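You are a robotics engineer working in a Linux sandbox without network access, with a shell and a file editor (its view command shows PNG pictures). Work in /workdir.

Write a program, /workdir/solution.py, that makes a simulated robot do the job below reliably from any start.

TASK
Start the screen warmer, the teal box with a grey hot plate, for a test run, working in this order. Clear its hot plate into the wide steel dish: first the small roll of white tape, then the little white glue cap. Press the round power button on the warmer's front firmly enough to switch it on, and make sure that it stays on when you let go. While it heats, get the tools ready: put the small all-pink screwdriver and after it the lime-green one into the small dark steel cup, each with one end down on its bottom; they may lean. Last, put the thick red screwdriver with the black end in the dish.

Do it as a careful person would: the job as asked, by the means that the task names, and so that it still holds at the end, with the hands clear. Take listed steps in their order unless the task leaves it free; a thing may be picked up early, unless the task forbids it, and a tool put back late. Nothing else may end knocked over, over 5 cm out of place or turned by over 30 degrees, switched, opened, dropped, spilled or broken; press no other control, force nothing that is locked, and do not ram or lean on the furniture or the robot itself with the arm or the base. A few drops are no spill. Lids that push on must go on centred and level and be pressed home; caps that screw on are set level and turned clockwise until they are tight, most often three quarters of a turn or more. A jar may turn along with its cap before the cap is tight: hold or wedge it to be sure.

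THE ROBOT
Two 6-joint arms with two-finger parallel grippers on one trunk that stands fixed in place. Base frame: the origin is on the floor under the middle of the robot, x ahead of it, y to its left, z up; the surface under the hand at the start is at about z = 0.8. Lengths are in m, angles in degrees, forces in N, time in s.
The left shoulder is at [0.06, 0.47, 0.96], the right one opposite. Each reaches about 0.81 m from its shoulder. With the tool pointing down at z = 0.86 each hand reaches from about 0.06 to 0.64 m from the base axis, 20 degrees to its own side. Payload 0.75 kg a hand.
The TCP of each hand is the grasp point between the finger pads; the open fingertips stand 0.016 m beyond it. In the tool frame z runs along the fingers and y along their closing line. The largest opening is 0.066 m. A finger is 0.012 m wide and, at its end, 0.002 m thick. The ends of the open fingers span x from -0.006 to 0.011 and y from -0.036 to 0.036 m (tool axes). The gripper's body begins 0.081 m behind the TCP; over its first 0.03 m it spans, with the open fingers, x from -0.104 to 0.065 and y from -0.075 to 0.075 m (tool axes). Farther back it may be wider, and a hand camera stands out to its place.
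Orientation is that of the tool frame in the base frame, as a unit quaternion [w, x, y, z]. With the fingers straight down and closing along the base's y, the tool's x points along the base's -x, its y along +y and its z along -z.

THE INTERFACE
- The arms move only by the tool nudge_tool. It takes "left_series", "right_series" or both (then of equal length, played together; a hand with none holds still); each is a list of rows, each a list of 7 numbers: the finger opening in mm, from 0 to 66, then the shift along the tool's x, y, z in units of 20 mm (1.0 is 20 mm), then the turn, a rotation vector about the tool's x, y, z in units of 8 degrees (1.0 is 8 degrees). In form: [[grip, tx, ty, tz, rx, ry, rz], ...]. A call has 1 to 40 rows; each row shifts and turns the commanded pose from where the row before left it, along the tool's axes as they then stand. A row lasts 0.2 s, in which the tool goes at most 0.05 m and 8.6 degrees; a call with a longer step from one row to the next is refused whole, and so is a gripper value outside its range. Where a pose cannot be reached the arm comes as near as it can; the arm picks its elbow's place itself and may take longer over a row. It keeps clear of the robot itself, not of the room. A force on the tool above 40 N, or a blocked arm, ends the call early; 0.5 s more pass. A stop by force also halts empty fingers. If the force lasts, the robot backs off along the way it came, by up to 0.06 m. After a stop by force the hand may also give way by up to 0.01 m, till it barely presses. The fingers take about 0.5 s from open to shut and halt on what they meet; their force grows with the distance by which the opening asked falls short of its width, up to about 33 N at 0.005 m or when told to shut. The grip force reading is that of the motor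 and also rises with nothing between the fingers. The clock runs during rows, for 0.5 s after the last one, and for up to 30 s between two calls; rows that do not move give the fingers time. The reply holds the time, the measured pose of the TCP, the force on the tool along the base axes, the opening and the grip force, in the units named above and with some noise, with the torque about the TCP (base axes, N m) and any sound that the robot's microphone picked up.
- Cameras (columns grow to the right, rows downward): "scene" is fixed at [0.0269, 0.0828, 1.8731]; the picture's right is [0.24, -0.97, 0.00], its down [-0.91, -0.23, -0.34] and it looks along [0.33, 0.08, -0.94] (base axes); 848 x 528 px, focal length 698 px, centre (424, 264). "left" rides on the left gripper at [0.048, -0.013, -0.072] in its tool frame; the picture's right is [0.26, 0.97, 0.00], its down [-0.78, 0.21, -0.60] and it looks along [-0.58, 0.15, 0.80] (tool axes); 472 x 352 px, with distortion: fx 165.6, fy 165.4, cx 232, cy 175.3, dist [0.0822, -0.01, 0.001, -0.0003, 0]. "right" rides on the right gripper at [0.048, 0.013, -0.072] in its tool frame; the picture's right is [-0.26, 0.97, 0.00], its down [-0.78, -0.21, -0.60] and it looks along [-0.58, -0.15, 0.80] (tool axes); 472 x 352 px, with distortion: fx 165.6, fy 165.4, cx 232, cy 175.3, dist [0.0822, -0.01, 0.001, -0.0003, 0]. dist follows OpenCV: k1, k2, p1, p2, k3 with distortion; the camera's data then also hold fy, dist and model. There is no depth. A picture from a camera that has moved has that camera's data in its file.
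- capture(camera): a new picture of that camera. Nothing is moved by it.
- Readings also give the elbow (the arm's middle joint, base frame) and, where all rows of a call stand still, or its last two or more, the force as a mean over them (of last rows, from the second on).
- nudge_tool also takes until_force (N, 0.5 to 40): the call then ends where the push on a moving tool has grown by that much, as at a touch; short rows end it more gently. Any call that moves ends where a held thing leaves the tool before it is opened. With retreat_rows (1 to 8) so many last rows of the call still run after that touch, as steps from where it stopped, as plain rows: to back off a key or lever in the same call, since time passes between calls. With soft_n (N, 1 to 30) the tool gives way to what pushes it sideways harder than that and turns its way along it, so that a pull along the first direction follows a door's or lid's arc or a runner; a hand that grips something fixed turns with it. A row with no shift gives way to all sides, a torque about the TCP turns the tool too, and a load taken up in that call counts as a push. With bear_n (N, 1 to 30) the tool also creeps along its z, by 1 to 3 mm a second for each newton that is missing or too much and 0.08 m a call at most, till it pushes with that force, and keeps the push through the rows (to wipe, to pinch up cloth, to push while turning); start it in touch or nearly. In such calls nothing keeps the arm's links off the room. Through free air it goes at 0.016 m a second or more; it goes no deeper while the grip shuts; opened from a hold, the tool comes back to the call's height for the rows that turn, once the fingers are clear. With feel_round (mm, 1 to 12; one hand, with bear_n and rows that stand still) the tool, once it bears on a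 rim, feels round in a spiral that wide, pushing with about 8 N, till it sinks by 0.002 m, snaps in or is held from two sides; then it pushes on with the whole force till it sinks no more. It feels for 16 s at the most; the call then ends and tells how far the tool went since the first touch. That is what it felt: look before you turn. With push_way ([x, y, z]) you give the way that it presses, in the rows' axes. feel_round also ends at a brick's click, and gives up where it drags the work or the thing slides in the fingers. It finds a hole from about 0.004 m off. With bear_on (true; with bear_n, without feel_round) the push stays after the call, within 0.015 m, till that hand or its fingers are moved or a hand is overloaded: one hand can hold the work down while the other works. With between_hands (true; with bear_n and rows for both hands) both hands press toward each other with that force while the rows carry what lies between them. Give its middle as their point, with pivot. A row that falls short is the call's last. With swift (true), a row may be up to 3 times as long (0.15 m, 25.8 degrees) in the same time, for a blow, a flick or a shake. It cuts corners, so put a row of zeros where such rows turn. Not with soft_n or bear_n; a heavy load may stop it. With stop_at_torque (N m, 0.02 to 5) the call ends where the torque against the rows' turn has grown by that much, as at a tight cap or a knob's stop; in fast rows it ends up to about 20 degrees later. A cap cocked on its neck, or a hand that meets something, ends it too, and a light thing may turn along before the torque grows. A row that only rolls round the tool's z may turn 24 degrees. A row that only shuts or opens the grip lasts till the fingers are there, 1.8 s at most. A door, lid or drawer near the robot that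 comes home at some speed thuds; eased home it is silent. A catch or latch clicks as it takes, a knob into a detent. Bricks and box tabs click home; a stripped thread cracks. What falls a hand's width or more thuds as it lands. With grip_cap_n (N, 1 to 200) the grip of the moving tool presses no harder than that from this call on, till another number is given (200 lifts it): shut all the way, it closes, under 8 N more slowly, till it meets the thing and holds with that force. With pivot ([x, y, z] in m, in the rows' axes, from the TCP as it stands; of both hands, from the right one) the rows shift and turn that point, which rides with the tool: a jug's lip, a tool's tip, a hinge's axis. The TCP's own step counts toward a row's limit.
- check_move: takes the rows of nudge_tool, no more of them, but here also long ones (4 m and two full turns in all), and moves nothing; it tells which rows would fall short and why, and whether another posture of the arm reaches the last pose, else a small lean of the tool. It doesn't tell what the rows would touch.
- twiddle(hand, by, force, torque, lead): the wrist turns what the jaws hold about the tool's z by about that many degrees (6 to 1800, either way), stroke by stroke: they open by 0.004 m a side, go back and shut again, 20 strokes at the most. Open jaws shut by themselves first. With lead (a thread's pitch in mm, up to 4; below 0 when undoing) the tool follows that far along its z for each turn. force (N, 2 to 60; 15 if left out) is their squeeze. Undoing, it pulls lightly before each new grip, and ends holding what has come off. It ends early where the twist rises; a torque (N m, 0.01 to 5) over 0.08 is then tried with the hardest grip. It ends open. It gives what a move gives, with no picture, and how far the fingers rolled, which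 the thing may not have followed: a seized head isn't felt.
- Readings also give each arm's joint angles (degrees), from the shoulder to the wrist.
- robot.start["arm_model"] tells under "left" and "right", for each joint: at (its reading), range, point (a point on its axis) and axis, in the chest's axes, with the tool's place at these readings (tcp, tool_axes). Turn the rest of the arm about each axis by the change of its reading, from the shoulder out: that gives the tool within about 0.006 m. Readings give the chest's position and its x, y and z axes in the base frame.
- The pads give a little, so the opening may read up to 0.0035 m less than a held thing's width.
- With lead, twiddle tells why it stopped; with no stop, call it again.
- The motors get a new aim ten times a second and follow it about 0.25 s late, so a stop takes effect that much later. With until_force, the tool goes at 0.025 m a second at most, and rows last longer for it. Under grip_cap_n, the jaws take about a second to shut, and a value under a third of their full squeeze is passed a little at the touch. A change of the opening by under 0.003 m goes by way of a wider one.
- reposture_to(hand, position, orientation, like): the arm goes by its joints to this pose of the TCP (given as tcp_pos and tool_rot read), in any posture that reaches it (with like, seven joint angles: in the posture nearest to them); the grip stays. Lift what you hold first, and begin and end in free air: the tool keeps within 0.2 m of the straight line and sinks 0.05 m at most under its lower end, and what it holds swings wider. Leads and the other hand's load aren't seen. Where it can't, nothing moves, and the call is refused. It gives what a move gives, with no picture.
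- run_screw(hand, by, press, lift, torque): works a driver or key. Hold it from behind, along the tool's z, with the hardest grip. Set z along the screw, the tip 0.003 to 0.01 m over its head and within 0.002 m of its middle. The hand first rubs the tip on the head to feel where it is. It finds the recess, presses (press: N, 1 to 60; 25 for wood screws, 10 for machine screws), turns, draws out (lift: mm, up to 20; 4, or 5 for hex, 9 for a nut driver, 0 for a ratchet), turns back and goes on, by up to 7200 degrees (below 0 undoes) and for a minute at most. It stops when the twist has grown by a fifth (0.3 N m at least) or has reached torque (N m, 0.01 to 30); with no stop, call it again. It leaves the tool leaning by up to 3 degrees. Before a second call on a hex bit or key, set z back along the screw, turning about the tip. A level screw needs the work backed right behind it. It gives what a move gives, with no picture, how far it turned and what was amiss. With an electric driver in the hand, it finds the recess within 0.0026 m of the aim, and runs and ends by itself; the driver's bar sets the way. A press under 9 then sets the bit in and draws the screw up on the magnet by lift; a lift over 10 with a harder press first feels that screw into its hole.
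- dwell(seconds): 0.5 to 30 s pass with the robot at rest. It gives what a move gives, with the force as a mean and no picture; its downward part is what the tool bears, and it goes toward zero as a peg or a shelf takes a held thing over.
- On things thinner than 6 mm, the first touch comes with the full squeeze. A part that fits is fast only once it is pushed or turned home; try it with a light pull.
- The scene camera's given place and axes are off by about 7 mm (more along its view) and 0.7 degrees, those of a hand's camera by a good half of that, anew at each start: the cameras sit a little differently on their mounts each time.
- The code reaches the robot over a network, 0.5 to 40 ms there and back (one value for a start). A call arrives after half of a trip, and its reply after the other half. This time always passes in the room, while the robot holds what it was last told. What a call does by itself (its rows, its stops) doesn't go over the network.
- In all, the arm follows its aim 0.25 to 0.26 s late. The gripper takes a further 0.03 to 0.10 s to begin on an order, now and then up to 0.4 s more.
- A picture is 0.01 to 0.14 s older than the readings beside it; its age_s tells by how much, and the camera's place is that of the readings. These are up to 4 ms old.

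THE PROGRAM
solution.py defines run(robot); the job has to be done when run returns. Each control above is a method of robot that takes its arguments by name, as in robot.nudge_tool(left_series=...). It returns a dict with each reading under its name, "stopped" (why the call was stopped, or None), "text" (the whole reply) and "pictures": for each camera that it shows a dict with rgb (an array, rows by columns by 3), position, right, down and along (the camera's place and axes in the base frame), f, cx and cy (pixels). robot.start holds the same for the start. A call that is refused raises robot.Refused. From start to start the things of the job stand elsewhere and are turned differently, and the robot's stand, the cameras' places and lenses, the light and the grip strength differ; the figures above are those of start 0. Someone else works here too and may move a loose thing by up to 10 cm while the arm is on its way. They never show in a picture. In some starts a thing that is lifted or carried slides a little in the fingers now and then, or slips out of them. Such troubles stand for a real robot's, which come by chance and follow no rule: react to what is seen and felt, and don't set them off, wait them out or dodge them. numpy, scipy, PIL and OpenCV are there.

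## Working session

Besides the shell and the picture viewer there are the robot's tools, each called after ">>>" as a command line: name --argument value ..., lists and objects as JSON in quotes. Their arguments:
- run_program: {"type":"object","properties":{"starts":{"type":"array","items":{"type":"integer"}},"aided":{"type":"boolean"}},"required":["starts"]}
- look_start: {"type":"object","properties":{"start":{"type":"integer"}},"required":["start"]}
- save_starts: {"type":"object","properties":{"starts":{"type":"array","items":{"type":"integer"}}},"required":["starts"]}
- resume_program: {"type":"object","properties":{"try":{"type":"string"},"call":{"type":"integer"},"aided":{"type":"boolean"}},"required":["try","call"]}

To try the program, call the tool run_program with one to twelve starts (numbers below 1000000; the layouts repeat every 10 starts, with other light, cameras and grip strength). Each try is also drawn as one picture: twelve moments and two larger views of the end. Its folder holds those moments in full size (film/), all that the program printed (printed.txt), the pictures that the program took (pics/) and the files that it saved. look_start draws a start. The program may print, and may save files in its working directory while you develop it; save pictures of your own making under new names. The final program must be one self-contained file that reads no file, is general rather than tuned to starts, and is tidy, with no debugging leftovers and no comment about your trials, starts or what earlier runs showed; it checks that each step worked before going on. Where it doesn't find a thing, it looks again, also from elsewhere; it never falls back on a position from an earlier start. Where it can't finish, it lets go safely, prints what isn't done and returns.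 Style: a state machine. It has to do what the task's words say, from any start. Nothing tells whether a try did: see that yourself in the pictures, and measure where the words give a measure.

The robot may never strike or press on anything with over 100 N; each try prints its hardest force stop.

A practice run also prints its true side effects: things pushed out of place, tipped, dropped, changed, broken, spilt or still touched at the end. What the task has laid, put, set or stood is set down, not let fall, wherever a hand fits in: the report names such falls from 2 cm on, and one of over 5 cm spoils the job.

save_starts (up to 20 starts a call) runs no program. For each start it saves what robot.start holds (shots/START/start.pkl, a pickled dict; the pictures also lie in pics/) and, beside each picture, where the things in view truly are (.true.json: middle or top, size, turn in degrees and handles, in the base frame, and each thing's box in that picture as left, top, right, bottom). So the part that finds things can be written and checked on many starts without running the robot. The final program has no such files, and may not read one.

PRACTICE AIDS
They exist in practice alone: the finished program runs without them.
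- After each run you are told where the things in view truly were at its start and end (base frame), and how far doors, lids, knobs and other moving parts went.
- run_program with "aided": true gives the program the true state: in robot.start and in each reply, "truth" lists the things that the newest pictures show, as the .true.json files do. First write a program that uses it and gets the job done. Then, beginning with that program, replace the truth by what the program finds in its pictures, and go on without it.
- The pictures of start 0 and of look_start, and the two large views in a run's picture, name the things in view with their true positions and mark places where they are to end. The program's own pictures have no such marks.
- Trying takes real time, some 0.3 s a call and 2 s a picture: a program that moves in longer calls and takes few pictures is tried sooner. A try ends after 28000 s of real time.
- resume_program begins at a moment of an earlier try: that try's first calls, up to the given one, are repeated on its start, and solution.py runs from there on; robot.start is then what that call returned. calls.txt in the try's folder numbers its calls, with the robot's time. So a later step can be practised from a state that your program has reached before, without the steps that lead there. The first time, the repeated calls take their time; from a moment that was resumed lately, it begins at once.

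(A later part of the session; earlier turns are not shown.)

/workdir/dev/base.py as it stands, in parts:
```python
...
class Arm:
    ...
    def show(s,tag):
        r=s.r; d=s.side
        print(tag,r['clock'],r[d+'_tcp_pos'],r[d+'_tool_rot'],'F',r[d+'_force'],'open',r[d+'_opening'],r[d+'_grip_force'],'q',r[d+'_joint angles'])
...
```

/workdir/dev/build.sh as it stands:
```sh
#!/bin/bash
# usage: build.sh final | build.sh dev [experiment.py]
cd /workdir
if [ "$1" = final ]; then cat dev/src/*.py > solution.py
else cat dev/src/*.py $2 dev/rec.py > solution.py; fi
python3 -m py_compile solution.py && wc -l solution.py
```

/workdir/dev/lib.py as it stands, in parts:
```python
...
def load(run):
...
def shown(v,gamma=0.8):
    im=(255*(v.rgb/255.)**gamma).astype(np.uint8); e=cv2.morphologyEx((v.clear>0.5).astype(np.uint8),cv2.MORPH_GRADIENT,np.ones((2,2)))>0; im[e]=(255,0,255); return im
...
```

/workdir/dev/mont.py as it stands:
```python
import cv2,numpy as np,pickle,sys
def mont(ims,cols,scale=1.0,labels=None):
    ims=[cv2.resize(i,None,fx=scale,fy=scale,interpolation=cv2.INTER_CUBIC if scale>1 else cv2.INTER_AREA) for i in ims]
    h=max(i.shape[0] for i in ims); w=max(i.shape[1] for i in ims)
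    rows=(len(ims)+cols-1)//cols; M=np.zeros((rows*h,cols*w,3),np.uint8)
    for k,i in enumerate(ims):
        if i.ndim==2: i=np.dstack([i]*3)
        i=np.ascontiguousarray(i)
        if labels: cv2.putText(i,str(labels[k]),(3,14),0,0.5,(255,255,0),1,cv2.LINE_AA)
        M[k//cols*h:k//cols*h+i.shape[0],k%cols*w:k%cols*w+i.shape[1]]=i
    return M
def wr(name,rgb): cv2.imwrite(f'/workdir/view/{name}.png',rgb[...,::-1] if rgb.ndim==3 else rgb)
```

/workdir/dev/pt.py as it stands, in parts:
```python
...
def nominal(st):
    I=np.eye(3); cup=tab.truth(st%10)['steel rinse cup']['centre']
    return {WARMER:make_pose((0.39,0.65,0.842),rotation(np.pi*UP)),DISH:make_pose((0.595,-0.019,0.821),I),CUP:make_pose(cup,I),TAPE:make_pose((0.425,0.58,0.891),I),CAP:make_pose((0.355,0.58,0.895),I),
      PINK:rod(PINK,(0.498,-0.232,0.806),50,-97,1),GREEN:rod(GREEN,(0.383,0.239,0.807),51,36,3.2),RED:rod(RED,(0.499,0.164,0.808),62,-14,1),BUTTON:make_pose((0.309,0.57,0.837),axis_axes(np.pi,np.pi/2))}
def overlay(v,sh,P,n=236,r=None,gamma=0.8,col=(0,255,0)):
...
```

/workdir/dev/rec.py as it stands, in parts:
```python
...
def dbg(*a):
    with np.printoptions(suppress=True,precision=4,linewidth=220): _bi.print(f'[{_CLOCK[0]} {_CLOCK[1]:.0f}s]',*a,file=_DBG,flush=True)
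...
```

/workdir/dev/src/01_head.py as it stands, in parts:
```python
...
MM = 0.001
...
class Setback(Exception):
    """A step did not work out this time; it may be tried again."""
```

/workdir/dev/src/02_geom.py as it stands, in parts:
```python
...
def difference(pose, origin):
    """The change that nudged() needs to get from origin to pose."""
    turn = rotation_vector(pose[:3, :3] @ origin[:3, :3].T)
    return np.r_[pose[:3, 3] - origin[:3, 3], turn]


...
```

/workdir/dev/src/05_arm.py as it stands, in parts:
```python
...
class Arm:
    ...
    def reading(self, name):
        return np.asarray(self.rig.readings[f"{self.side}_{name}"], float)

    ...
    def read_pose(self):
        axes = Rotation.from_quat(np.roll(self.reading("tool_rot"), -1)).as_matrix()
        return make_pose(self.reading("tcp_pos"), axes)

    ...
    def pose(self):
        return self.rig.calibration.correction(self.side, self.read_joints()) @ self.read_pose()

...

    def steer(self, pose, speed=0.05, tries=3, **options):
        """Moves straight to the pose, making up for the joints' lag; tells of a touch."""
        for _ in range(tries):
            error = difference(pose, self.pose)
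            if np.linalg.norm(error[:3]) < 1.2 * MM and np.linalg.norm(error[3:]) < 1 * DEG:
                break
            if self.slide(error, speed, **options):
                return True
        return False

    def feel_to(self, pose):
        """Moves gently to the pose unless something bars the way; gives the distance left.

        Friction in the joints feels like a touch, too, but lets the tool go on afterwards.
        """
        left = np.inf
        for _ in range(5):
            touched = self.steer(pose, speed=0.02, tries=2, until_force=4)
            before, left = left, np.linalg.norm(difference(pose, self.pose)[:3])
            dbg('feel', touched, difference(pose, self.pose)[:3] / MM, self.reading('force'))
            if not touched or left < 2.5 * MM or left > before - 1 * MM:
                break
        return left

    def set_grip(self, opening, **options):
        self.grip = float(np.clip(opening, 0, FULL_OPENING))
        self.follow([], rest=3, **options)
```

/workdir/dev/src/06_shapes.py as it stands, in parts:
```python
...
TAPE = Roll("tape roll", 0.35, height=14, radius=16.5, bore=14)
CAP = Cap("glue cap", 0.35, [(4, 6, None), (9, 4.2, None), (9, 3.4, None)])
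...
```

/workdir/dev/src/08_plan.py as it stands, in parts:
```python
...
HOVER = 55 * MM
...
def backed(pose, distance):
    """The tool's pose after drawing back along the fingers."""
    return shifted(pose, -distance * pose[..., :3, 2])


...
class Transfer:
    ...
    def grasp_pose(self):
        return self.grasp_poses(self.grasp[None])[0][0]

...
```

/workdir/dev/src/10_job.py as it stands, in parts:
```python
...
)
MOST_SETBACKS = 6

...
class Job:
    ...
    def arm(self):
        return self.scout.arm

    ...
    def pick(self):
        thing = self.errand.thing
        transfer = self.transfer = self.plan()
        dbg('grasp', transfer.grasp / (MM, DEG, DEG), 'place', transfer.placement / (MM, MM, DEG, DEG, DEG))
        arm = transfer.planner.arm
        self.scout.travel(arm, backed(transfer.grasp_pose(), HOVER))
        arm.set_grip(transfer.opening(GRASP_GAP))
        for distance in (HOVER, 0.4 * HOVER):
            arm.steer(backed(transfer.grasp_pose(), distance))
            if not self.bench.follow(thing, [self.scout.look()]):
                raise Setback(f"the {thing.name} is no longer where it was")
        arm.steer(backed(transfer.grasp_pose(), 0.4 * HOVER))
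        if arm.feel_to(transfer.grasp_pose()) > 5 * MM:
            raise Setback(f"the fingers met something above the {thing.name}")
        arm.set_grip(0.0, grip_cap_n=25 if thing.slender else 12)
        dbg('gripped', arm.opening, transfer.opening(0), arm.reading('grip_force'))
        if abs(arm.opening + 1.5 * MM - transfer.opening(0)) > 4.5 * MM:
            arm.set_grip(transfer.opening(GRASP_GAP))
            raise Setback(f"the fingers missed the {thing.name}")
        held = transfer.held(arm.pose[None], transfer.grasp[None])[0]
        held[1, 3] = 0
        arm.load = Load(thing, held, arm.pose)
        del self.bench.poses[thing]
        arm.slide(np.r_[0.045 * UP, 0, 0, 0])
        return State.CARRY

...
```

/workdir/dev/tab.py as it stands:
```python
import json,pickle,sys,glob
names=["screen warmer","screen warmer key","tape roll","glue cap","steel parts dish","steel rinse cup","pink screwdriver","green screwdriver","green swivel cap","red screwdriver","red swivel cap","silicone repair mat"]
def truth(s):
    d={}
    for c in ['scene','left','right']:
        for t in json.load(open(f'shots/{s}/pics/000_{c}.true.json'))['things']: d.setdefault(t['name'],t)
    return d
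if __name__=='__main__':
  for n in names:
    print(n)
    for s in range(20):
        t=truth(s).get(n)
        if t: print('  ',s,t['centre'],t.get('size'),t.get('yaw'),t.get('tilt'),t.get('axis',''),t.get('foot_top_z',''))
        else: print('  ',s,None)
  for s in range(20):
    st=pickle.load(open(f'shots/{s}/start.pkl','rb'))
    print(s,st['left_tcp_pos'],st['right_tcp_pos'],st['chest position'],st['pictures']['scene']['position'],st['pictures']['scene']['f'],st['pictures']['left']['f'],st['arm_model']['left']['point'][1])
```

```bash
cd /workdir && cut -c1-220 runs/006*/dbg.txt | head -90
```

```text
[0 0s] ===== SURVEY tape roll
[1 6s] moved right [ 0.1613 -0.6876  1.08  ] [ 0.5284  3.5861 11.8    -2.5751  0.0101 -0.1631]
[2 10s] moved left [0.1613 0.6874 1.08  ] [-1.3716 -1.9861  4.3     1.2749  0.1325  0.0049]
[4 13s] moved right [ 0.3318 -0.5969  1.08  ] [ 4.4923  1.9145  5.7    -2.0251 -0.1377  0.2937]
[6 16s] moved right [ 0.427  -0.5685  1.04  ] [ 5.4518  2.2488  5.6    -1.7458 -0.5746  0.2682]
[8 20s] moved right [ 0.3553 -0.418   1.12  ] [-2.2577  4.3945 10.1    -1.3709 -1.7185 -0.1216]
[10 25s] moved right [ 0.4405 -0.2926  1.03  ] [ 3.5493  3.8997 -2.     -1.073  -0.404   0.4084]
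[12 29s] moved right [ 0.4063 -0.2701  1.03  ] [-1.9898  1.4     7.7    -0.5729 -1.375   0.8021]
[14 36s] moved right [ 0.3357 -0.2387  1.05  ] [-0.624   0.5035  5.1     0.0013 -0.8801  0.0089]
[16 39s] moved right [ 0.4276 -0.1024  1.02  ] [ 3.4955  3.4955 -3.1    -0.3974 -0.4298  0.1995]
[18 42s] moved right [ 0.3008 -0.1261  1.03  ] [-0.1979  2.6439 -3.8    -0.9338  0.3695  0.37  ]
[20 48s] moved right [ 0.1613 -0.6876  1.08  ] [ 1.3284  4.3861 11.     -2.8308  0.0366 -0.0049]
[21 51s] moved left [0.3318 0.5967 1.08  ] [3.3923 2.0855 0.8    0.5844 0.0121 0.0419]
[23 54s] moved left [0.427  0.5683 1.04  ] [ 3.9518  0.7512 -0.5     0.0789 -0.1688 -0.4083]
[25 58s] moved left [0.3553 0.4178 1.12  ] [-2.8577  0.7055  8.8    -0.2529 -1.5019  0.2617]
[27 63s] moved left [0.4405 0.2924 1.03  ] [ 3.2493 -1.6997 -0.5    -0.4482 -0.1496 -0.5049]
[29 67s] moved left [0.4063 0.2699 1.03  ] [-3.3898  1.      8.7    -1.1458 -1.1458 -0.3438]
[31 74s] moved left [0.3357 0.2385 1.05  ] [-1.524   2.2965  6.6    -1.082  -0.7242 -0.0218]
[33 77s] moved left [0.4276 0.1022 1.02  ] [ 3.5955 -2.0955  2.5    -0.8083  0.0696 -0.1414]
[35 81s] moved left [0.3008 0.1259 1.03  ] [ 0.8021 -0.3439  1.5    -0.379   0.474  -0.2839]
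[36 81s] match screen warmer 0.8 (array([0.3894, 0.6507, 0.8416]), array([-0., -0.,  1.])) [0, 1, 2, 3, 4, 5, 6, 7, 8, 9, 10, 11, 12, 13, 14, 15, 16]
[36 81s] match steel dish 0.41 (array([ 0.5992, -0.017 ,  0.82  ]), array([0., 0., 1.])) [0, 1, 2, 3, 4, 5, 6, 7, 8, 9, 10, 11, 12, 13, 14, 15, 16]
[36 81s] match steel cup 0.37 (array([0.3119, 0.0947, 0.8222]), array([0., 0., 1.])) [0, 1, 2, 3, 4, 5, 6, 7, 8, 9, 10, 11, 12, 13, 14, 15, 16]
[36 81s] match pink screwdriver 0.62 (array([ 0.5033, -0.2292,  0.8062]), array([ 0.1271,  0.9919, -0.0035])) [0, 1, 2, 3, 4, 5, 6, 7, 8, 9, 10, 11, 12, 13, 14, 15, 16]
[36 81s] match lime-green screwdriver 0.63 (array([0.3788, 0.2353, 0.8064]), array([-0.8023, -0.5965,  0.0229])) [0, 1, 2, 3, 4, 5, 6, 7, 8, 9, 10, 11, 12, 13, 14, 15, 16]
[36 81s] match red screwdriver 0.44 (array([0.4946, 0.1669, 0.8061]), array([-0.9749,  0.2214,  0.0243])) [0, 1, 2, 3, 4, 5, 6, 7, 8, 9, 10, 11, 12, 13, 14, 15, 16]
[36 81s] table 0.7985502557201137 0.8000787789761047
[36 81s] viewpoint left 0.0 [0.3718 0.6533 0.9874] [ 0.2197 -0.1567 -0.9629]
[37 105s] moved left [0.3718 0.6533 0.9874] [-0.2631 -0.0413  0.1805  0.596  -0.2661  0.008 ]
[38 105s] viewpoint left 0.0 [0.39   0.6333 0.9868] [ 0.117   0.2421 -0.9632]
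[39 109s] moved left [0.39   0.6333 0.9868] [-1.0124  0.4631  6.8837  0.8299 -1.171  -0.0583]
[40 109s] match tape roll 0.61 (array([0.4245, 0.582 , 0.8919]), array([0., 0., 1.])) [0, 17, 18]
[40 109s] match glue cap 0.43 (array([0.3553, 0.5811, 0.8939]), array([0., 0., 1.])) [0, 17, 18]
[40 109s] ===== NEXT tape roll
[41 109s] follow steel dish 0.46 [ 1.446 -0.17   0.   ] [19]
[41 109s] follow steel cup 0.39 [0.2898 0.2404 0.    ] [19]
[41 109s] follow pink screwdriver 0.54 [-0.1758  0.081   0.    ] [19]
[41 109s] follow lime-green screwdriver 0.56 [-1.2099 -0.8391  0.    ] [19]
[41 109s] follow red screwdriver 0.38 [-0.3203  0.0583  0.    ] [19]
[41 109s] ===== FIND tape roll
[41 109s] viewpoint left 0.0 [0.421  0.5796 0.9657] [ 0.1829 -0.199  -0.9628]
[42 117s] moved left [0.421  0.5796 0.9657] [ 2.369   1.3911 -0.4024  0.1269 -0.1464 -0.081 ]
[43 117s] viewpoint left 0.0 [0.4275 0.579  0.9656] [ 0.1643  0.2144 -0.9628]
[44 121s] moved left [0.4275 0.579  0.9656] [-1.2442  0.5398  7.2156  0.6877 -1.0744 -0.0887]
[46 121s] match tape roll 0.4 (array([0.425 , 0.5821, 0.8905]), array([0., 0., 1.])) [20, 21, 22]
[46 121s] ===== PICK tape roll
[46 121s] plans [1.57 1.82]
[46 121s] grasp [ 2.1487 41.9727 78.5537] place [ -0.424   19.5855 -54.7028   0.       0.    ]
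[47 131s] moved left [0.4169 0.542  0.9426] [-0.7139 -0.3973 -6.2148  0.4125  0.3889 -0.1411]
[50 133s] follow tape roll 0.62 [-0.3261 -0.0379  0.    ] [23]
[54 137s] follow tape roll 0.56 [ 0.0264 -0.0213  0.    ] [24]
[58 141s] STOPPED nudge_tool stopped in row 4 (left hand): the force on the tool changed by as much as was asked; the commanded pose now lies on the row's line, as far along as the tool got
[58 141s] feel True [  2.6802  13.7354 -14.0607] [ 9.5 -1.5  0.1]
[59 143s] STOPPED nudge_tool stopped in row 6 (left hand): the force on the tool changed by as much as was asked; the commanded pose now lies on the row's line, as far along as the tool got
[59 143s] feel True [  1.3111   7.214  -12.3489] [-0.9  1.2 -1. ]
[60 144s] STOPPED nudge_tool stopped in row 3 (left hand): the force on the tool changed by as much as was asked; the commanded pose now lies on the row's line, as far along as the tool got
[60 144s] feel True [  1.3926   7.6122 -12.2569] [-1.8  2.1 -0.6]
[60 144s] SETBACK the fingers met something above the tape roll
[60 144s] ===== RECOVER tape roll
[62 148s] ===== NEXT tape roll
[63 148s] follow steel dish 0.46 [ 1.5545 -0.1573  0.    ] [25]
[63 148s] follow steel cup 0.39 [0.2388 0.2731 0.    ] [25]
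[63 148s] follow pink screwdriver 0.54 [-0.173  0.003  0.   ] [25]
[63 148s] follow lime-green screwdriver 0.56 [-0.8877 -0.8752  0.    ] [25]
[63 148s] follow red screwdriver 0.38 [-0.4484  0.17    0.    ] [25]
[63 148s] ===== FIND tape roll
[63 148s] viewpoint left 0.0 [0.4212 0.5797 0.9643] [ 0.1829 -0.199  -0.9628]
[64 154s] moved left [0.4212 0.5797 0.9643] [ 0.4978  1.7844 -0.6975  0.4427 -0.5253  0.0915]
[65 154s] viewpoint left 0.0 [0.4277 0.5791 0.9642] [ 0.1643  0.2144 -0.9628]
[66 158s] moved left [0.4277 0.5791 0.9642] [-1.1064  0.919   8.1172  0.6869 -1.3288 -0.1122]
[68 158s] match tape roll 0.39 (array([0.4252, 0.5823, 0.8901]), array([0., 0., 1.])) [26, 27, 28]
[68 158s] ===== PICK tape roll
[68 158s] plans [1.58 1.86]
[68 158s] grasp [ 2.1487 41.9727 78.5537] place [ -0.424   19.5855 -54.7028   0.       0.    ]
[69 168s] moved left [0.417  0.5421 0.9423] [-1.272   1.9476 -5.3534  0.3351  0.3254 -0.1701]
[72 170s] follow tape roll 0.58 [-0.3816  0.3618  0.    ] [29]
[74 172s] follow tape roll 0.56 [ 0.1647 -0.2446  0.    ] [30]
[75 173s] STOPPED nudge_tool stopped in row 5 (left hand): the force on the tool changed by as much as was asked; the commanded pose now lies on the row's line, as far along as the tool got
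[75 173s] feel True [ 2.5637 11.7462 -9.7961] [ 6.7  0.6 -0.8]
[76 175s] STOPPED nudge_tool stopped in row 5 (left hand): the force on the tool changed by as much as was asked; the commanded pose now lies on the row's line, as far along as the tool got
[76 175s] feel True [ 2.577  10.4297 -9.8048] [-0.8  1.5  0.4]
[76 175s] SETBACK the fingers met something above the tape roll
[76 175s] ===== RECOVER tape roll
[78 178s] ===== NEXT tape roll
[79 178s] follow steel dish 0.46 [ 1.5565 -0.2538  0.    ] [31]
[79 178s] follow steel cup 0.39 [0.2439 0.2145 0.    ] [31]
[79 178s] follow pink screwdriver 0.54 [-0.2368  0.1332  0.    ] [31]
[79 178s] follow lime-green screwdriver 0.56 [-1.0033 -0.8491  0.    ] [31]
[79 178s] follow red screwdriver 0.38 [-0.3525  0.1983  0.    ] [31]
[79 178s] ===== FIND tape roll
```

```bash
cd /workdir && tail -3 runs/006*/dbg.txt; cat > dev/t2.py <<'EOF'
exec(open('/workdir/dev/lib.py').read())
exec(open('/workdir/dev/pt.py').read())
d,vs,rig=load('006'); N=nominal(0)
for i,(n,k,r) in enumerate(d['calls']):
    if 46<=i<61 and n!='capture':
        rig.readings=r; a=rig.arms['left']; print(i+1,n,len(k.get('left_series',[])),a.pose[:3,3]*1e3,r['left_force'],np.round(r['left_joint angles'],1))
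print(d['calls'][39][2].keys())
ims=[];lab=[]
for nm,p,q,idx in d['stash']:
    if nm in('tape roll','glue cap') and max(idx)<25:
        for i in idx: ims.append(overlay(vs[i],TAPE if nm=='tape roll' else CAP,p,n=150)); lab.append(i)
wr('a',np.vstack([mont(ims,8,labels=lab),cv2.resize(mont([shown(vs[i]) for i in (20,21,23)],3),(1200,298))]))
EOF
python3 dev/t2.py
```

```text
[168 328s] ===== FINISH tape roll
[169 332s] moved left [0.1613 0.6874 1.08  ] [-1.8347  2.056   1.2599  0.9321 -1.1557 -0.428 ]
[169 332s] cpu 71.111929301
47 nudge_tool 11 [417.599  542.4092 948.8264] [2.4, -0.2, 6.8] [  9.8   3.7   0.  118.  -45.5  65.5 113.7]
48 nudge_tool 3 [417.1998 541.81   948.1219] [3.6, 0.6, 7.5] [  9.9   3.7   0.  118.1 -45.5  65.5 114.2]
49 nudge_tool 2 [417.0972 542.0124 942.8993] [2.7, -0.5, 7.8] [ 10.1   4.4   0.  118.8 -46.5  64.9 114.8]
51 nudge_tool 8 [421.6127 561.9824 916.5996] [-2.9, 0.1, 5.0] [  6.5   7.8   0.  120.1 -48.9  59.8 116.3]
52 nudge_tool 2 [421.2862 563.3023 916.4904] [3.6, -1.3, 5.1] [  6.2   7.8   0.  120.1 -48.9  59.7 116.1]
53 nudge_tool 2 [421.1882 563.4086 916.3949] [2.2, -0.9, 0.8] [  6.2   7.8   0.  120.1 -48.9  59.7 116.1]
55 nudge_tool 2 [420.779  564.1109 915.788 ] [10.3, -1.1, 0.3] [  6.1   7.8   0.  120.2 -49.   59.7 116.3]
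56 nudge_tool 2 [420.6011 564.9991 916.2092] [12.4, -2.1, -0.8] [  6.1   7.8   0.  120.3 -49.4  59.7 116.3]
57 nudge_tool 2 [420.5232 564.267  915.8883] [5.2, 0.8, -4.8] [  6.2   7.8   0.  120.4 -49.2  59.7 116.4]
58 nudge_tool 10 [421.2048 564.2685 915.7818] [9.5, -1.5, 0.1] [  6.1   7.8   0.  120.4 -49.3  59.4 116.6]
59 nudge_tool 9 [422.5739 570.7899 914.0701] [-0.9, 1.2, -1.0] [  4.9   7.8   0.  120.7 -50.   57.9 116.9]
60 nudge_tool 8 [422.4924 570.3917 913.978 ] [-1.8, 2.1, -0.6] [  5.    7.8   0.  120.7 -49.9  57.9 116.9]
61 dwell 0 [422.6606 569.777  913.952 ] [3.7, 1.0, 0.9] [  5.    7.8   0.  120.7 -49.9  58.  116.9]
dict_keys(['stopped', 'text', 'taken', 'truth'])
```

View /workdir/view/a.png

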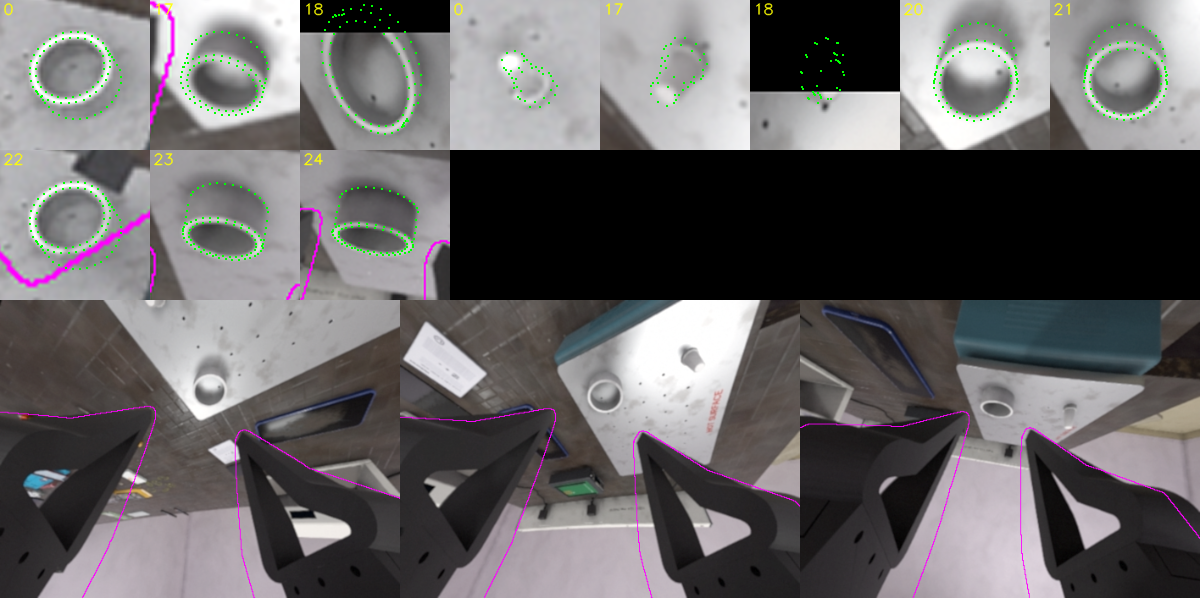

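```bash
cd /workdir && python3 - <<'EOF'
p='dev/src/05_arm.py'; s=open(p).read()
a=s.index('    def feel_to'); b=s.index('    def set_grip')
s=s[:a]+'''    def feel_to(self, pose):
        """Moves gently to the pose unless something bars the way; gives the distance left.

        Friction in the joints can feel like a touch, so a first touch is put to the test.
        """
        for force in (12, 20):
            touched = self.steer(pose, speed=0.02, until_force=force)
            left = np.linalg.norm(difference(pose, self.pose)[:3])
            dbg('feel', touched, difference(pose, self.pose)[:3] / MM, difference(self.aim, self.read_pose())[:3] / MM, self.reading('force'))
            if not touched or left < 3 * MM:
                break
        return left

'''+s[b:]
s=s.replace("def steer(self, pose, speed=0.05, tries=3, **options):","def steer(self, pose, speed=0.05, tries=2, **options):")
s=s.replace("< 1.2 * MM and","< 1.5 * MM and")
open(p,'w').write(s)
p='dev/src/10_job.py'; s=open(p).read()
s=s.replace('''        arm.steer(backed(transfer.grasp_pose(), 0.4 * HOVER))
        if arm.feel_to(transfer.grasp_pose()) > 5 * MM:
            raise Setback(f"the fingers met something above the {thing.name}")
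''','''        for distance in (0.2 * HOVER, 0.0):
            if arm.feel_to(backed(transfer.grasp_pose(), distance)) > 5 * MM:
                raise Setback(f"the fingers met something above the {thing.name}")
''')
s=s.replace("MOST_SETBACKS = 6","MOST_SETBACKS = 3")
open(p,'w').write(s)
EOF
dev/build.sh dev
```

```text
2024 solution.py
```

>>> run_program --starts '[0,1]' --aided true

```text
start 0: the program ran to its end; ended at 205 s after 88 calls; force stops 3, the hardest at 40 N; side effects: none; picture: runs/007_start0/film.png
truly, at the start (base frame, m): tape roll middle [0.425, 0.58, 0.891], turned -90.0 degrees; steel parts dish middle [0.595, -0.019, 0.821], turned -90.0 degrees; glue cap middle [0.355, 0.58, 0.895], turned -90.0 degrees; screen warmer key middle [0.313, 0.57, 0.837], slid to -0.0 (shut 0.0, open 0.002); pink screwdriver middle [0.498, -0.232, 0.806], turned 83.0 degrees; steel rinse cup middle [0.31, 0.096, 0.826], turned -158.0 degrees; green screwdriver middle [0.383, 0.239, 0.807], turned -144.0 degrees; red screwdriver middle [0.499, 0.164, 0.808], turned -104.0 degrees; screen film middle [0.344, -0.078, 0.811], turned -172.0 degrees; opened phone middle [0.344, -0.075, 0.807], turned 8.0 degrees; green swivel cap middle [0.335, 0.204, 0.81], turned to 0.0 degrees (shut 0.0, open 360.0); red swivel cap middle [0.43, 0.18, 0.809], turned to -0.0 degrees (shut 0.0, open 360.0); speaker mesh middle [0.323, -0.188, 0.803], turned -142.0 degrees; phone back cover middle [0.48, -0.077, 0.808], turned 94.0 degrees; silicone repair mat middle [0.378, -0.163, 0.802], turned -90.0 degrees; screen warmer middle [0.39, 0.65, 0.842], turned -90.0 degrees
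truly, at the end (base frame, m): tape roll middle [0.426, 0.58, 0.891], turned -100.0 degrees; steel parts dish middle [0.595, -0.019, 0.821], turned -90.0 degrees; glue cap middle [0.355, 0.58, 0.895], turned -90.0 degrees; screen warmer key middle [0.313, 0.57, 0.837], slid to -0.0 (shut 0.0, open 0.002); pink screwdriver middle [0.498, -0.232, 0.806], turned 83.0 degrees; steel rinse cup middle [0.31, 0.096, 0.826], turned -158.0 degrees; green screwdriver middle [0.383, 0.239, 0.807], turned -144.0 degrees; red screwdriver middle [0.499, 0.164, 0.808], turned -104.0 degrees; screen warmer middle [0.39, 0.65, 0.842], turned -90.0 degrees; alcohol bottle middle [0.36, -0.494, 0.893], turned -152.0 degrees; main board middle [0.35, -0.83, 0.801], turned -78.0 degrees; screen warmer cord middle [0.366, 0.913, 0.81]; pliers middle [0.35, -0.958, 0.808], turned -10.0 degrees; red lead middle [0.476, -0.598, 0.805]; black wrapper middle [0.437, -0.499, 0.8], its own corners [[0.399, -0.48, 0.8], [0.409, -0.534, 0.8], [0.476, -0.518, 0.8], [0.465, -0.465, 0.801]], 100% lying open
truly, parts that move: screen warmer key slides from 0 (shut) to 2 (open) mm: -0 at the start, -0 to -0 on the way, -0 at the end; green swivel cap turns from 0 (shut) to 360 (open) degrees: 0 at the start, 0 to 0 on the way, 0 at the end; red swivel cap turns from 0 (shut) to 360 (open) degrees: -0 at the start, -0 to -0 on the way, -0 at the end; gold swivel cap turns from 0 (shut) to 360 (open) degrees: 0.1 at the start, 0.1 to 0.1 on the way, 0.1 at the end; broad tweezer leg turns from 0 (shut) to 4 (open) degrees: -0 at the start, -0 to -0 on the way, -0 at the end; fine tweezer leg turns from 0 (shut) to 6 (open) degrees: -0 at the start, -0 to -0 on the way, -0 at the end; pink swivel cap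 turns from 0 (shut) to 360 (open) degrees: -0 at the start, -0 to -0 on the way, -0 at the end; battery starter key slides from 0 (shut) to 2 (open) mm: -0 at the start, -0 to -0 on the way, -0 at the end
Setback while trying to put the tape roll in the dish: the tape roll met something on its way down
Setback while trying to put the tape roll in the dish: the left arm stopped in row 6 (left hand): the force on the tool passed its limit at 40 N (the readings are from after the stop); the commanded pose is now the measured one
Setback while trying to put the tape roll in the dish: the left arm stopped in row 5 (left hand): the force on the tool passed its limit at 40 N (the readings are from after the stop); the commanded pose is now the measured one
Setback while trying to put the tape roll in the dish: the left arm stopped in row 15 (left hand): the force on the tool passed its limit at 40 N (the readings are from after the stop); the commanded pose is now the measured one
Not done: put the tape roll in the dish; put the glue cap in the dish; switch the warmer on; put the pink screwdriver in the cup; put the lime-green screwdriver in the cup; put the red screwdriver in the dish

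start 1: the program ran to its end; ended at 327 s after 141 calls; force stops 0; side effects: none; picture: runs/007_start1/film.png
truly, at the start (base frame, m): tape roll middle [0.425, 0.58, 0.891], turned -90.0 degrees; steel parts dish middle [0.595, -0.019, 0.821], turned -90.0 degrees; glue cap middle [0.355, 0.58, 0.895], turned -90.0 degrees; screen warmer key middle [0.313, 0.57, 0.837], slid to -0.0 (shut 0.0, open 0.002); pink screwdriver middle [0.498, -0.232, 0.806], turned 83.0 degrees; steel rinse cup middle [0.426, 0.064, 0.826], turned 59.0 degrees; green screwdriver middle [0.383, 0.239, 0.807], turned -144.0 degrees; red screwdriver middle [0.499, 0.164, 0.808], turned -104.0 degrees; bottle cap middle [0.36, -0.494, 0.98], turned -152.0 degrees; alcohol bottle middle [0.36, -0.494, 0.893], turned -152.0 degrees; microfibre cloth middle [0.438, -0.424, 0.805], its own corners [[0.376, -0.418, 0.803], [0.391, -0.463, 0.804], [0.496, -0.44, 0.806], [0.473, -0.374, 0.803]], 44% lying open; black wrapper middle [0.437, -0.499, 0.8], its own corners [[0.399, -0.48, 0.8], [0.409, -0.534, 0.8], [0.476, -0.518, 0.8], [0.465, -0.465, 0.801]], 100% lying open; camera module middle [0.475, -0.449, 0.806], turned -115.0 degrees; broad tweezer leg middle [0.362, -0.365, 0.81], turned to -0.0 degrees (shut 0.0, open 4.0); old battery middle [0.49, -0.432, 0.802], turned -124.0 degrees; broad tweezers middle [0.36, -0.367, 0.806], turned -125.0 degrees
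truly, at the end (base frame, m): tape roll middle [0.595, 0.0, 0.821], turned -94.0 degrees; steel parts dish middle [0.596, -0.017, 0.821], turned -87.0 degrees; glue cap middle [0.355, 0.577, 0.895], turned -103.0 degrees; screen warmer key middle [0.313, 0.57, 0.837], slid to -0.0 (shut 0.0, open 0.002); pink screwdriver middle [0.498, -0.232, 0.806], turned 83.0 degrees; steel rinse cup middle [0.426, 0.064, 0.826], turned 59.0 degrees; green screwdriver middle [0.383, 0.239, 0.807], turned -144.0 degrees; red screwdriver middle [0.499, 0.164, 0.808], turned -104.0 degrees; screen warmer middle [0.39, 0.65, 0.842], turned -90.0 degrees; alcohol bottle middle [0.36, -0.494, 0.893], turned -152.0 degrees; screen warmer cord middle [0.366, 0.913, 0.81]; pliers middle [0.35, -0.958, 0.808], turned -10.0 degrees; red lead middle [0.476, -0.598, 0.805]; black wrapper middle [0.437, -0.499, 0.8], its own corners [[0.399, -0.48, 0.8], [0.409, -0.534, 0.8], [0.476, -0.518, 0.8], [0.465, -0.465, 0.801]], 100% lying open
truly, parts that move: screen warmer key slides from 0 (shut) to 2 (open) mm: -0 at the start, -0 to -0 on the way, -0 at the end; broad tweezer leg turns from 0 (shut) to 4 (open) degrees: -0 at the start, -0 to -0 on the way, -0 at the end; green swivel cap turns from 0 (shut) to 360 (open) degrees: 0 at the start, 0 to 0 on the way, 0 at the end; red swivel cap turns from 0 (shut) to 360 (open) degrees: -0 at the start, -0 to -0 on the way, -0 at the end; gold swivel cap turns from 0 (shut) to 360 (open) degrees: 0.1 at the start, 0.1 to 0.1 on the way, 0.1 at the end; fine tweezer leg turns from 0 (shut) to 6 (open) degrees: -0 at the start, -0 to -0 on the way, -0 at the end; pink swivel cap turns from 0 (shut) to 360 (open) degrees: -0 at the start, -0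 to -0 on the way, -0 at the end; battery starter key slides from 0 (shut) to 2 (open) mm: -0 at the start, -0 to -0 on the way, -0 at the end
Setback while trying to put the tape roll in the dish: the tape roll met something on its way down
Setback while trying to put the glue cap in the dish: the glue cap is no longer where it was
Setback while trying to put the glue cap in the dish: the fingers missed the glue cap
Setback while trying to put the glue cap in the dish: the glue cap is no longer where it was
Not done: put the glue cap in the dish; switch the warmer on; put the pink screwdriver in the cup; put the lime-green screwdriver in the cup; put the red screwdriver in the dish
```

```bash
cd /workdir; cat > dev/show.sh <<'EOF'
#!/bin/bash
# usage: show.sh run [from_call [to_call]]
f=$(ls /workdir/runs/$1*/dbg.txt | head -1)
awk -v a=${2:-40} -v b=${3:-99999} '{n=substr($1,2)+0} n>=a && n<=b' $f | sed -e 's/array(//g; s/  */ /g; s/\[ /[/g; s/ \]/]/g; s/; the commanded pose.*//; s/nudge_tool stopped//' -e 's/\(\.[0-9][0-9][0-9]\)[0-9]*/\1/g' | grep -v -E "${4:-XXXX}" | cut -c1-170
EOF
chmod +x dev/show.sh; dev/show.sh 007_start0 46; echo; dev/show.sh 007_start1 46 999 'follow (steel|pink|lime|red).*\[[0-9]+\]$^'
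```

```text
[46 124s] match tape roll 0.38 ([0.425, 0.582, 0.889]), [0., 0., 1.])) [20, 21, 22]
[46 124s] ===== PICK tape roll
[46 124s] plans [1.29 1.8]
[46 124s] grasp [1.721 45.081 47.132] place [3.609 -3.119 -40.860 0. 0.]
[47 134s] moved left [0.395 0.550 0.939] [-1.038 0.043 -6.766 0.242 0.741 -0.209]
[50 136s] follow tape roll 0.62 [1.885 1.205 0.] [23]
[53 140s] follow tape roll 0.59 [0.075 1.109 0.] [24]
[54 142s] feel False [-0.247 0.287 -1.165] [3.025 1.127 -1.452] [-10.8 -2.3 3.7]
[56 144s] feel False [-2.459 -0.208 -1.746] [-0.653 2.384 -4.834] [-11.8 -5. 6.4]
[57 147s] gripped 0.031 0.033 10.2
[58 149s] ===== CARRY tape roll
[59 149s] load tape roll 0.37 0.031 [1.004 0.081 -1.818 -0. -0.780 -0.540] 25
[59 149s] viewpoint left 0.01 [0.512 0.043 0.911] [0.131 -0.569 -0.811]
[60 154s] moved left [0.512 0.043 0.911] [-0.748 -1.148 -4.441 -0.224 0.498 -0.018]
[61 154s] follow steel dish 0.51 [0.696 -3.492 0.] [26]
[61 154s] ===== PUT tape roll
[61 154s] replan 1.2 [0.775 -0.809 -41.035 0. 0.]
[62 161s] moved left [0.599 -0.02 0.884] [-2.129 -1.190 -1.681 -0.398 -0.169 -0.200]
[63 161s] load tape roll 0.39 0.031 [-0.656 0.161 0.227 -0. -1.404 0.217] 27
[63 161s] replan 1.2 [0.775 -0.809 -41.035 0. 0.]
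[64 163s] moved left [0.599 -0.02 0.884] [-2.043 -1.113 -0.474 -0.398 -0.169 -0.197]
[65 163s] load tape roll 0.42 0.031 [-0.082 0.466 -1.050 -0. -1.569 -0.299] 28
[68 166s] STOPPED  in row 4 (left hand): the force on the tool changed by as much as was asked
[68 166s] feel True [2.055 -0.730 -9.694] [3.257 -3.463 0.694] [7.1 -6.6 -0.7]
[69 167s] STOPPED  in row 2 (left hand): the force on the tool changed by as much as was asked
[69 167s] feel True [2.886 -0.178 -5.475] [4.826 -3.236 1.267] [-2.2 0.8 -0.9]
[69 167s] SETBACK the tape roll met something on its way down
[69 167s] ===== RECOVER tape roll
[71 171s] ===== CARRY tape roll
[72 171s] load tape roll 0.41 0.031 [-0.461 0.331 0.591 -0. -0.258 -0.490] 29
[72 171s] viewpoint left 0.01 [0.513 0.040 0.911] [0.127 -0.570 -0.811]
[73 172s] STOPPED  in row 6 (left hand): the force on the tool passed its limit at 40 N (the readings are from after the stop)
[73 172s] SETBACK the left arm stopped in row 6 (left hand): the force on the tool passed its limit at 40 N (the readings are from after the stop)
[73 172s] ===== RECOVER tape roll
[76 178s] STOPPED  in row 5 (left hand): the force on the tool passed its limit at 40 N (the readings are from after the stop)
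[76 178s] SETBACK the left arm stopped in row 5 (left hand): the force on the tool passed its limit at 40 N (the readings are from after the stop)
[76 178s] ===== RECOVER tape roll
[78 181s] ===== CARRY tape roll
[79 181s] load tape roll 0.53 0.031 [-0.863 -0.019 0.331 -0. -0.942 -0.303] 30
[79 181s] viewpoint left 0.01 [0.513 0.040 0.911] [0.127 -0.570 -0.811]
[80 185s] STOPPED  in row 15 (left hand): the force on the tool passed its limit at 40 N (the readings are from after the stop)
[80 185s] SETBACK the left arm stopped in row 15 (left hand): the force on the tool passed its limit at 40 N (the readings are from after the stop)
[80 185s] ===== RECOVER tape roll
[83 193s] moved left [0.427 0.583 0.942] [-7.574 0.633 14.988 0.54 -0.962 0.377]
[85 197s] feel False [1.146 0.537 -0.245] [-6.064 -0.042 2.494] [-6.1 1.1 4.8]
[87 202s] ===== NEXT tape roll
[87 202s] ===== FINISH tape roll
[88 205s] moved left [0.161 0.687 1.08] [-6.743 -4.243 18.051 2.039 -0.271 1.006]
[88 205s] cpu 36.499

[46 122s] match tape roll 0.46 ([0.426, 0.578, 0.892]), [0., 0., 1.])) [20, 21, 22]
[46 122s] ===== PICK tape roll
[46 122s] plans [1.28 1.73]
[46 122s] grasp [2.106 37.528 -42.331] place [-6.581 6.429 -44.318 0. 0.]
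[47 134s] moved left [0.399 0.603 0.947] [-2.164 1.752 -3.294 0.356 0.278 0.343]
[50 137s] follow tape roll 0.64 [-0.279 0.359 0.] [23]
[53 140s] follow tape roll 0.56 [0.105 0.376 0.] [24]
[55 143s] feel False [0.120 0.397 1.072] [-0.312 1.748 -0.544] [-3.6 -0.7 3.4]
[57 146s] feel False [-1.193 0.608 -0.798] [-2.287 1.646 -3.064] [2.1 2.2 6.8]
[58 148s] gripped 0.031 0.033 11.4
[59 150s] ===== CARRY tape roll
[60 150s] load tape roll 0.66 0.031 [-0.708 0.631 0.346 -0. -0.001 -0.638] 25
[60 150s] viewpoint left 0.01 [0.508 0.042 0.912] [0.125 -0.570 -0.811]
[61 156s] moved left [0.508 0.042 0.912] [-2.664 -1.390 -5.049 -0.232 0.457 0.048]
[62 156s] follow steel dish 0.5 [2.962 -2.117 0.] [26]
[62 156s] ===== PUT tape roll
[62 156s] replan 1.53 [-4.909 22.413 -48.889 0. 0.]
[63 163s] moved left [0.590 0.003 0.884] [-2.111 -0.911 0.127 -0.285 0.162 -0.263]
[64 163s] load tape roll 0.61 0.031 [-0.357 0.202 -0.129 0. 0.307 -0.035] 27
[64 163s] follow steel dish 0.42 [-0.200 -0.429 0.] [27]
[64 163s] replan 1.53 [-5.052 22.435 -49.056 0. 0.]
[65 165s] moved left [0.590 0.002 0.884] [-2.570 -1.337 0.832 -0.244 -0.015 -0.430]
[66 165s] load tape roll 0.64 0.031 [0.342 0.304 -0.703 -0. 0.312 -0.498] 28
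[66 165s] follow steel dish 0.41 [0.035 -0.300 0.] [28]
[69 169s] STOPPED  in row 4 (left hand): the force on the tool changed by as much as was asked
[69 169s] feel True [1.929 0.781 -16.698] [0.699 0.134 0.061] [-5.3 4.9 -2.3]
[70 170s] STOPPED  in row 2 (left hand): the force on the tool changed by as much as was asked
[70 170s] feel True [2.053 0.247 -11.984] [1.430 -0.150 0.158] [-7.1 6.5 -1.7]
[70 170s] SETBACK the tape roll met something on its way down
[70 170s] ===== RECOVER tape roll
[72 173s] ===== CARRY tape roll
[73 173s] load tape roll 0.65 0.031 [0.102 0.532 -0.172 -0. 0.058 -0.364] 29
[73 173s] viewpoint left 0.01 [0.510 0.039 0.912] [0.125 -0.570 -0.811]
[74 180s] moved left [0.510 0.039 0.912] [1.627 0.519 7.676 -1.637 -1.689 0.557]
[75 180s] follow steel dish 0.52 [0.320 0.828 0.] [30]
[75 180s] ===== PUT tape roll
[75 180s] replan 1.53 [-5.052 22.435 -49.056 0. 0.]
[76 187s] moved left [0.590 0.003 0.884] [-1.285 -0.162 -17.514 -0.061 -0.054 -0.112]
[77 187s] load tape roll 0.64 0.031 [0.329 0.258 -0.291 -0. 0.687 -0.311] 31
[77 187s] follow steel dish 0.44 [-0.202 -0.732 0.] [31]
[77 187s] replan 1.53 [-5.401 22.360 -48.272 0. 0.]
[78 189s] moved left [0.59 0.002 0.884] [-0.761 -0.507 -13.964 -0.344 -0.418 0.208]
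[79 189s] load tape roll 0.56 0.031 [0.063 0.596 -0.530 -0. 0.772 -0.025] 32
[79 189s] follow steel dish 0.43 [2.529 -1.412 0.] [32]
[82 193s] STOPPED  in row 9 (left hand): the force on the tool changed by as much as was asked
[82 193s] feel True [1.999 -0.976 1.721] [0.175 -1.220 -0.035] [-14.3 13.7 -3.3]
[84 198s] STOPPED  in row 8 (left hand): the force on the tool changed by as much as was asked
[84 198s] feel True [-1.168 2.872 -6.956] [-0.084 0.964 0.145] [-10.1 9.3 -0.9]
[86 201s] STOPPED  in row 3 (left hand): the force on the tool changed by as much as was asked
[86 201s] feel True [-0.415 2.203 -6.751] [-0.119 1.106 0.331] [14.5 -12.3 0.9]
[88 205s] ===== CHECK tape roll
[88 205s] viewpoint left 0.02 [0.590 0.062 0.916] [0.142 -0.597 -0.789]
[89 211s] moved left [0.590 0.062 0.916] [1.300 0.463 -8.694 0.999 1.195 -0.093]
[90 211s] viewpoint left 0.08 [0.510 -0.011 0.916] [0.638 -0. -0.77]
[92 222s] moved left [0.510 -0.011 0.916] [-0.654 -0.309 -13.818 1.766 1.159 -0.397]
[93 222s] match steel dish 0.46 ([0.596 , -0.017 , 0.821]), [0., 0., 1.])) [33, 34]
[93 222s] match tape roll 0.5 ([0.595, -0.001, 0.818]), [0., 0., 1.])) [33, 34]
[93 222s] CHECK tape roll True True
[93 222s] ===== NEXT tape roll
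[94 222s] follow screen warmer 0.71 [0.117 0.429 0.] [35]
[94 222s] follow steel dish 0.4 [-0.414 -1.210 0.] [35]
[94 222s] follow steel cup 0.41 [1.024 2.050 0.] [35]
[94 222s] follow pink screwdriver 0.55 [0.244 -0.103 0.] [35]
[94 222s] follow lime-green screwdriver 0.56 [-0.005 -0.056 0.] [35]
[94 222s] follow red screwdriver 0.42 [-0.330 0.233 0.] [35]
[94 222s] ===== FIND glue cap
[94 222s] viewpoint left 0.0 [0.391 0.643 0.953] [0.216 -0.158 -0.963]
[95 231s] moved left [0.391 0.643 0.953] [1.706 -0.631 8.139 2.040 1.591 -0.583]
[96 231s] viewpoint left 0.0 [0.395 0.648 0.953] [0.118 0.242 -0.963]
[97 235s] moved left [0.395 0.648 0.953] [2.396 0.821 21.337 2.920 0.091 -0.364]
[99 235s] match glue cap 0.48 ([0.455, 0.557 , 0.896]), [0., 0., 1.])) [36, 37, 38]
[99 235s] ===== PICK glue cap
[99 235s] plans [1.29 2.06]
[99 235s] grasp [1.413 29.882 41.566] place [-26.518 25.728 -44.118 0. 0.]
[100 245s] moved left [0.433 0.537 0.956] [2.741 0.169 12.513 2.199 0.162 -0.591]
[104 250s] follow glue cap 0.01 [-3.182 -5.815 0.] [39]
[104 250s] SETBACK the glue cap is no longer where it was
[104 250s] ===== RECOVER glue cap
[106 254s] ===== NEXT glue cap
[107 254s] follow steel dish 0.4 [-0.871 -0.730 0.] [40]
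[107 254s] follow steel cup 0.43 [0.926 -0.550 0.] [40]
[107 254s] follow pink screwdriver 0.55 [0.283 0.266 0.] [40]
[107 254s] follow lime-green screwdriver 0.57 [0.150 -0.100 0.] [40]
[107 254s] follow red screwdriver 0.41 [-0.069 0.139 0.] [40]
[107 254s] ===== FIND glue cap
[107 254s] viewpoint left 0.0 [0.454 0.553 0.965] [0.165 -0.212 -0.963]
[108 259s] moved left [0.454 0.553 0.965] [4.744 1.234 7.525 1.933 1.193 -0.120]
[109 259s] viewpoint left 0.0 [0.459 0.556 0.965] [0.182 0.200 -0.962]
[110 263s] moved left [0.459 0.556 0.965] [2.308 -0.970 8.932 2.266 0.931 -0.162]
[112 263s] match glue cap 0.37 ([0.355, 0.578, 0.896]), [0., 0., 1.])) [41, 42, 43]
[112 263s] ===== PICK glue cap
[112 263s] plans [1.28 2.05]
[112 263s] grasp [1.454 29.966 -124.964] place [-26.276 26.063 -44.768 0. 0.]
[113 278s] moved left [0.373 0.603 0.956] [1.176 0.824 7.038 2.002 1.716 -0.237]
[117 281s] follow glue cap 0.44 [1.551 -0.404 0.] [44]
[120 284s] follow glue cap 0.42 [-0.020 0.152 0.] [45]
[122 287s] feel False [0.254 0.088 1.888] [2.790 1.791 19.009] [15.1 8.5 -2.4]
[123 289s] feel False [-0.258 -0.598 -0.899] [2.595 1.177 18.068] [13.9 8. -2.9]
[124 291s] gripped 0.011 0.008 10.9
[125 292s] SETBACK the fingers missed the glue cap
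[125 292s] ===== RECOVER glue cap
[127 296s] ===== NEXT glue cap
[128 296s] follow steel dish 0.4 [-0.881 -0.787 0.] [46]
[128 296s] follow steel cup 0.43 [0.88 -0.612 0.] [46]
[128 296s] follow pink screwdriver 0.55 [0.324 0.319 0.] [46]
[128 296s] follow lime-green screwdriver 0.56 [0.053 -0.100 0.] [46]
[128 296s] follow red screwdriver 0.41 [-0.048 0.144 0.] [46]
[128 296s] ===== FIND glue cap
[128 296s] viewpoint left 0.0 [0.356 0.574 0.965] [0.190 -0.190 -0.963]
[129 300s] moved left [0.356 0.574 0.965] [2.094 1.360 15.611 2.836 0.185 0.314]
[130 300s] viewpoint left 0.0 [0.361 0.578 0.965] [0.152 0.220 -0.963]
[131 305s] moved left [0.361 0.578 0.965] [2.616 1.126 15.737 2.445 0.186 -0.177]
[133 305s] match glue cap 0.47 ([0.276 , 0.598, 0.805]), [0.146, -0.986, 0.070])) [47, 48, 49]
[133 305s] ===== PICK glue cap
[133 305s] plans [2.64 2.53]
[133 305s] grasp [-3.398 87.932 5.119] place [-17.146 40.514 46.241 90. -29.180]
[134 317s] moved left [0.269 0.606 0.871] [-0.906 4.038 9.315 1.763 1.668 -0.171]
[138 320s] follow glue cap 0.29 [-6.699 5.157 0.] [50]
[138 320s] SETBACK the glue cap is no longer where it was
[138 320s] ===== RECOVER glue cap
[140 324s] ===== NEXT glue cap
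[140 324s] ===== FINISH glue cap
[141 327s] moved left [0.161 0.687 1.08] [4.638 -2.559 25.908 3.557 1.361 -0.042]
[141 327s] cpu 65.881
```

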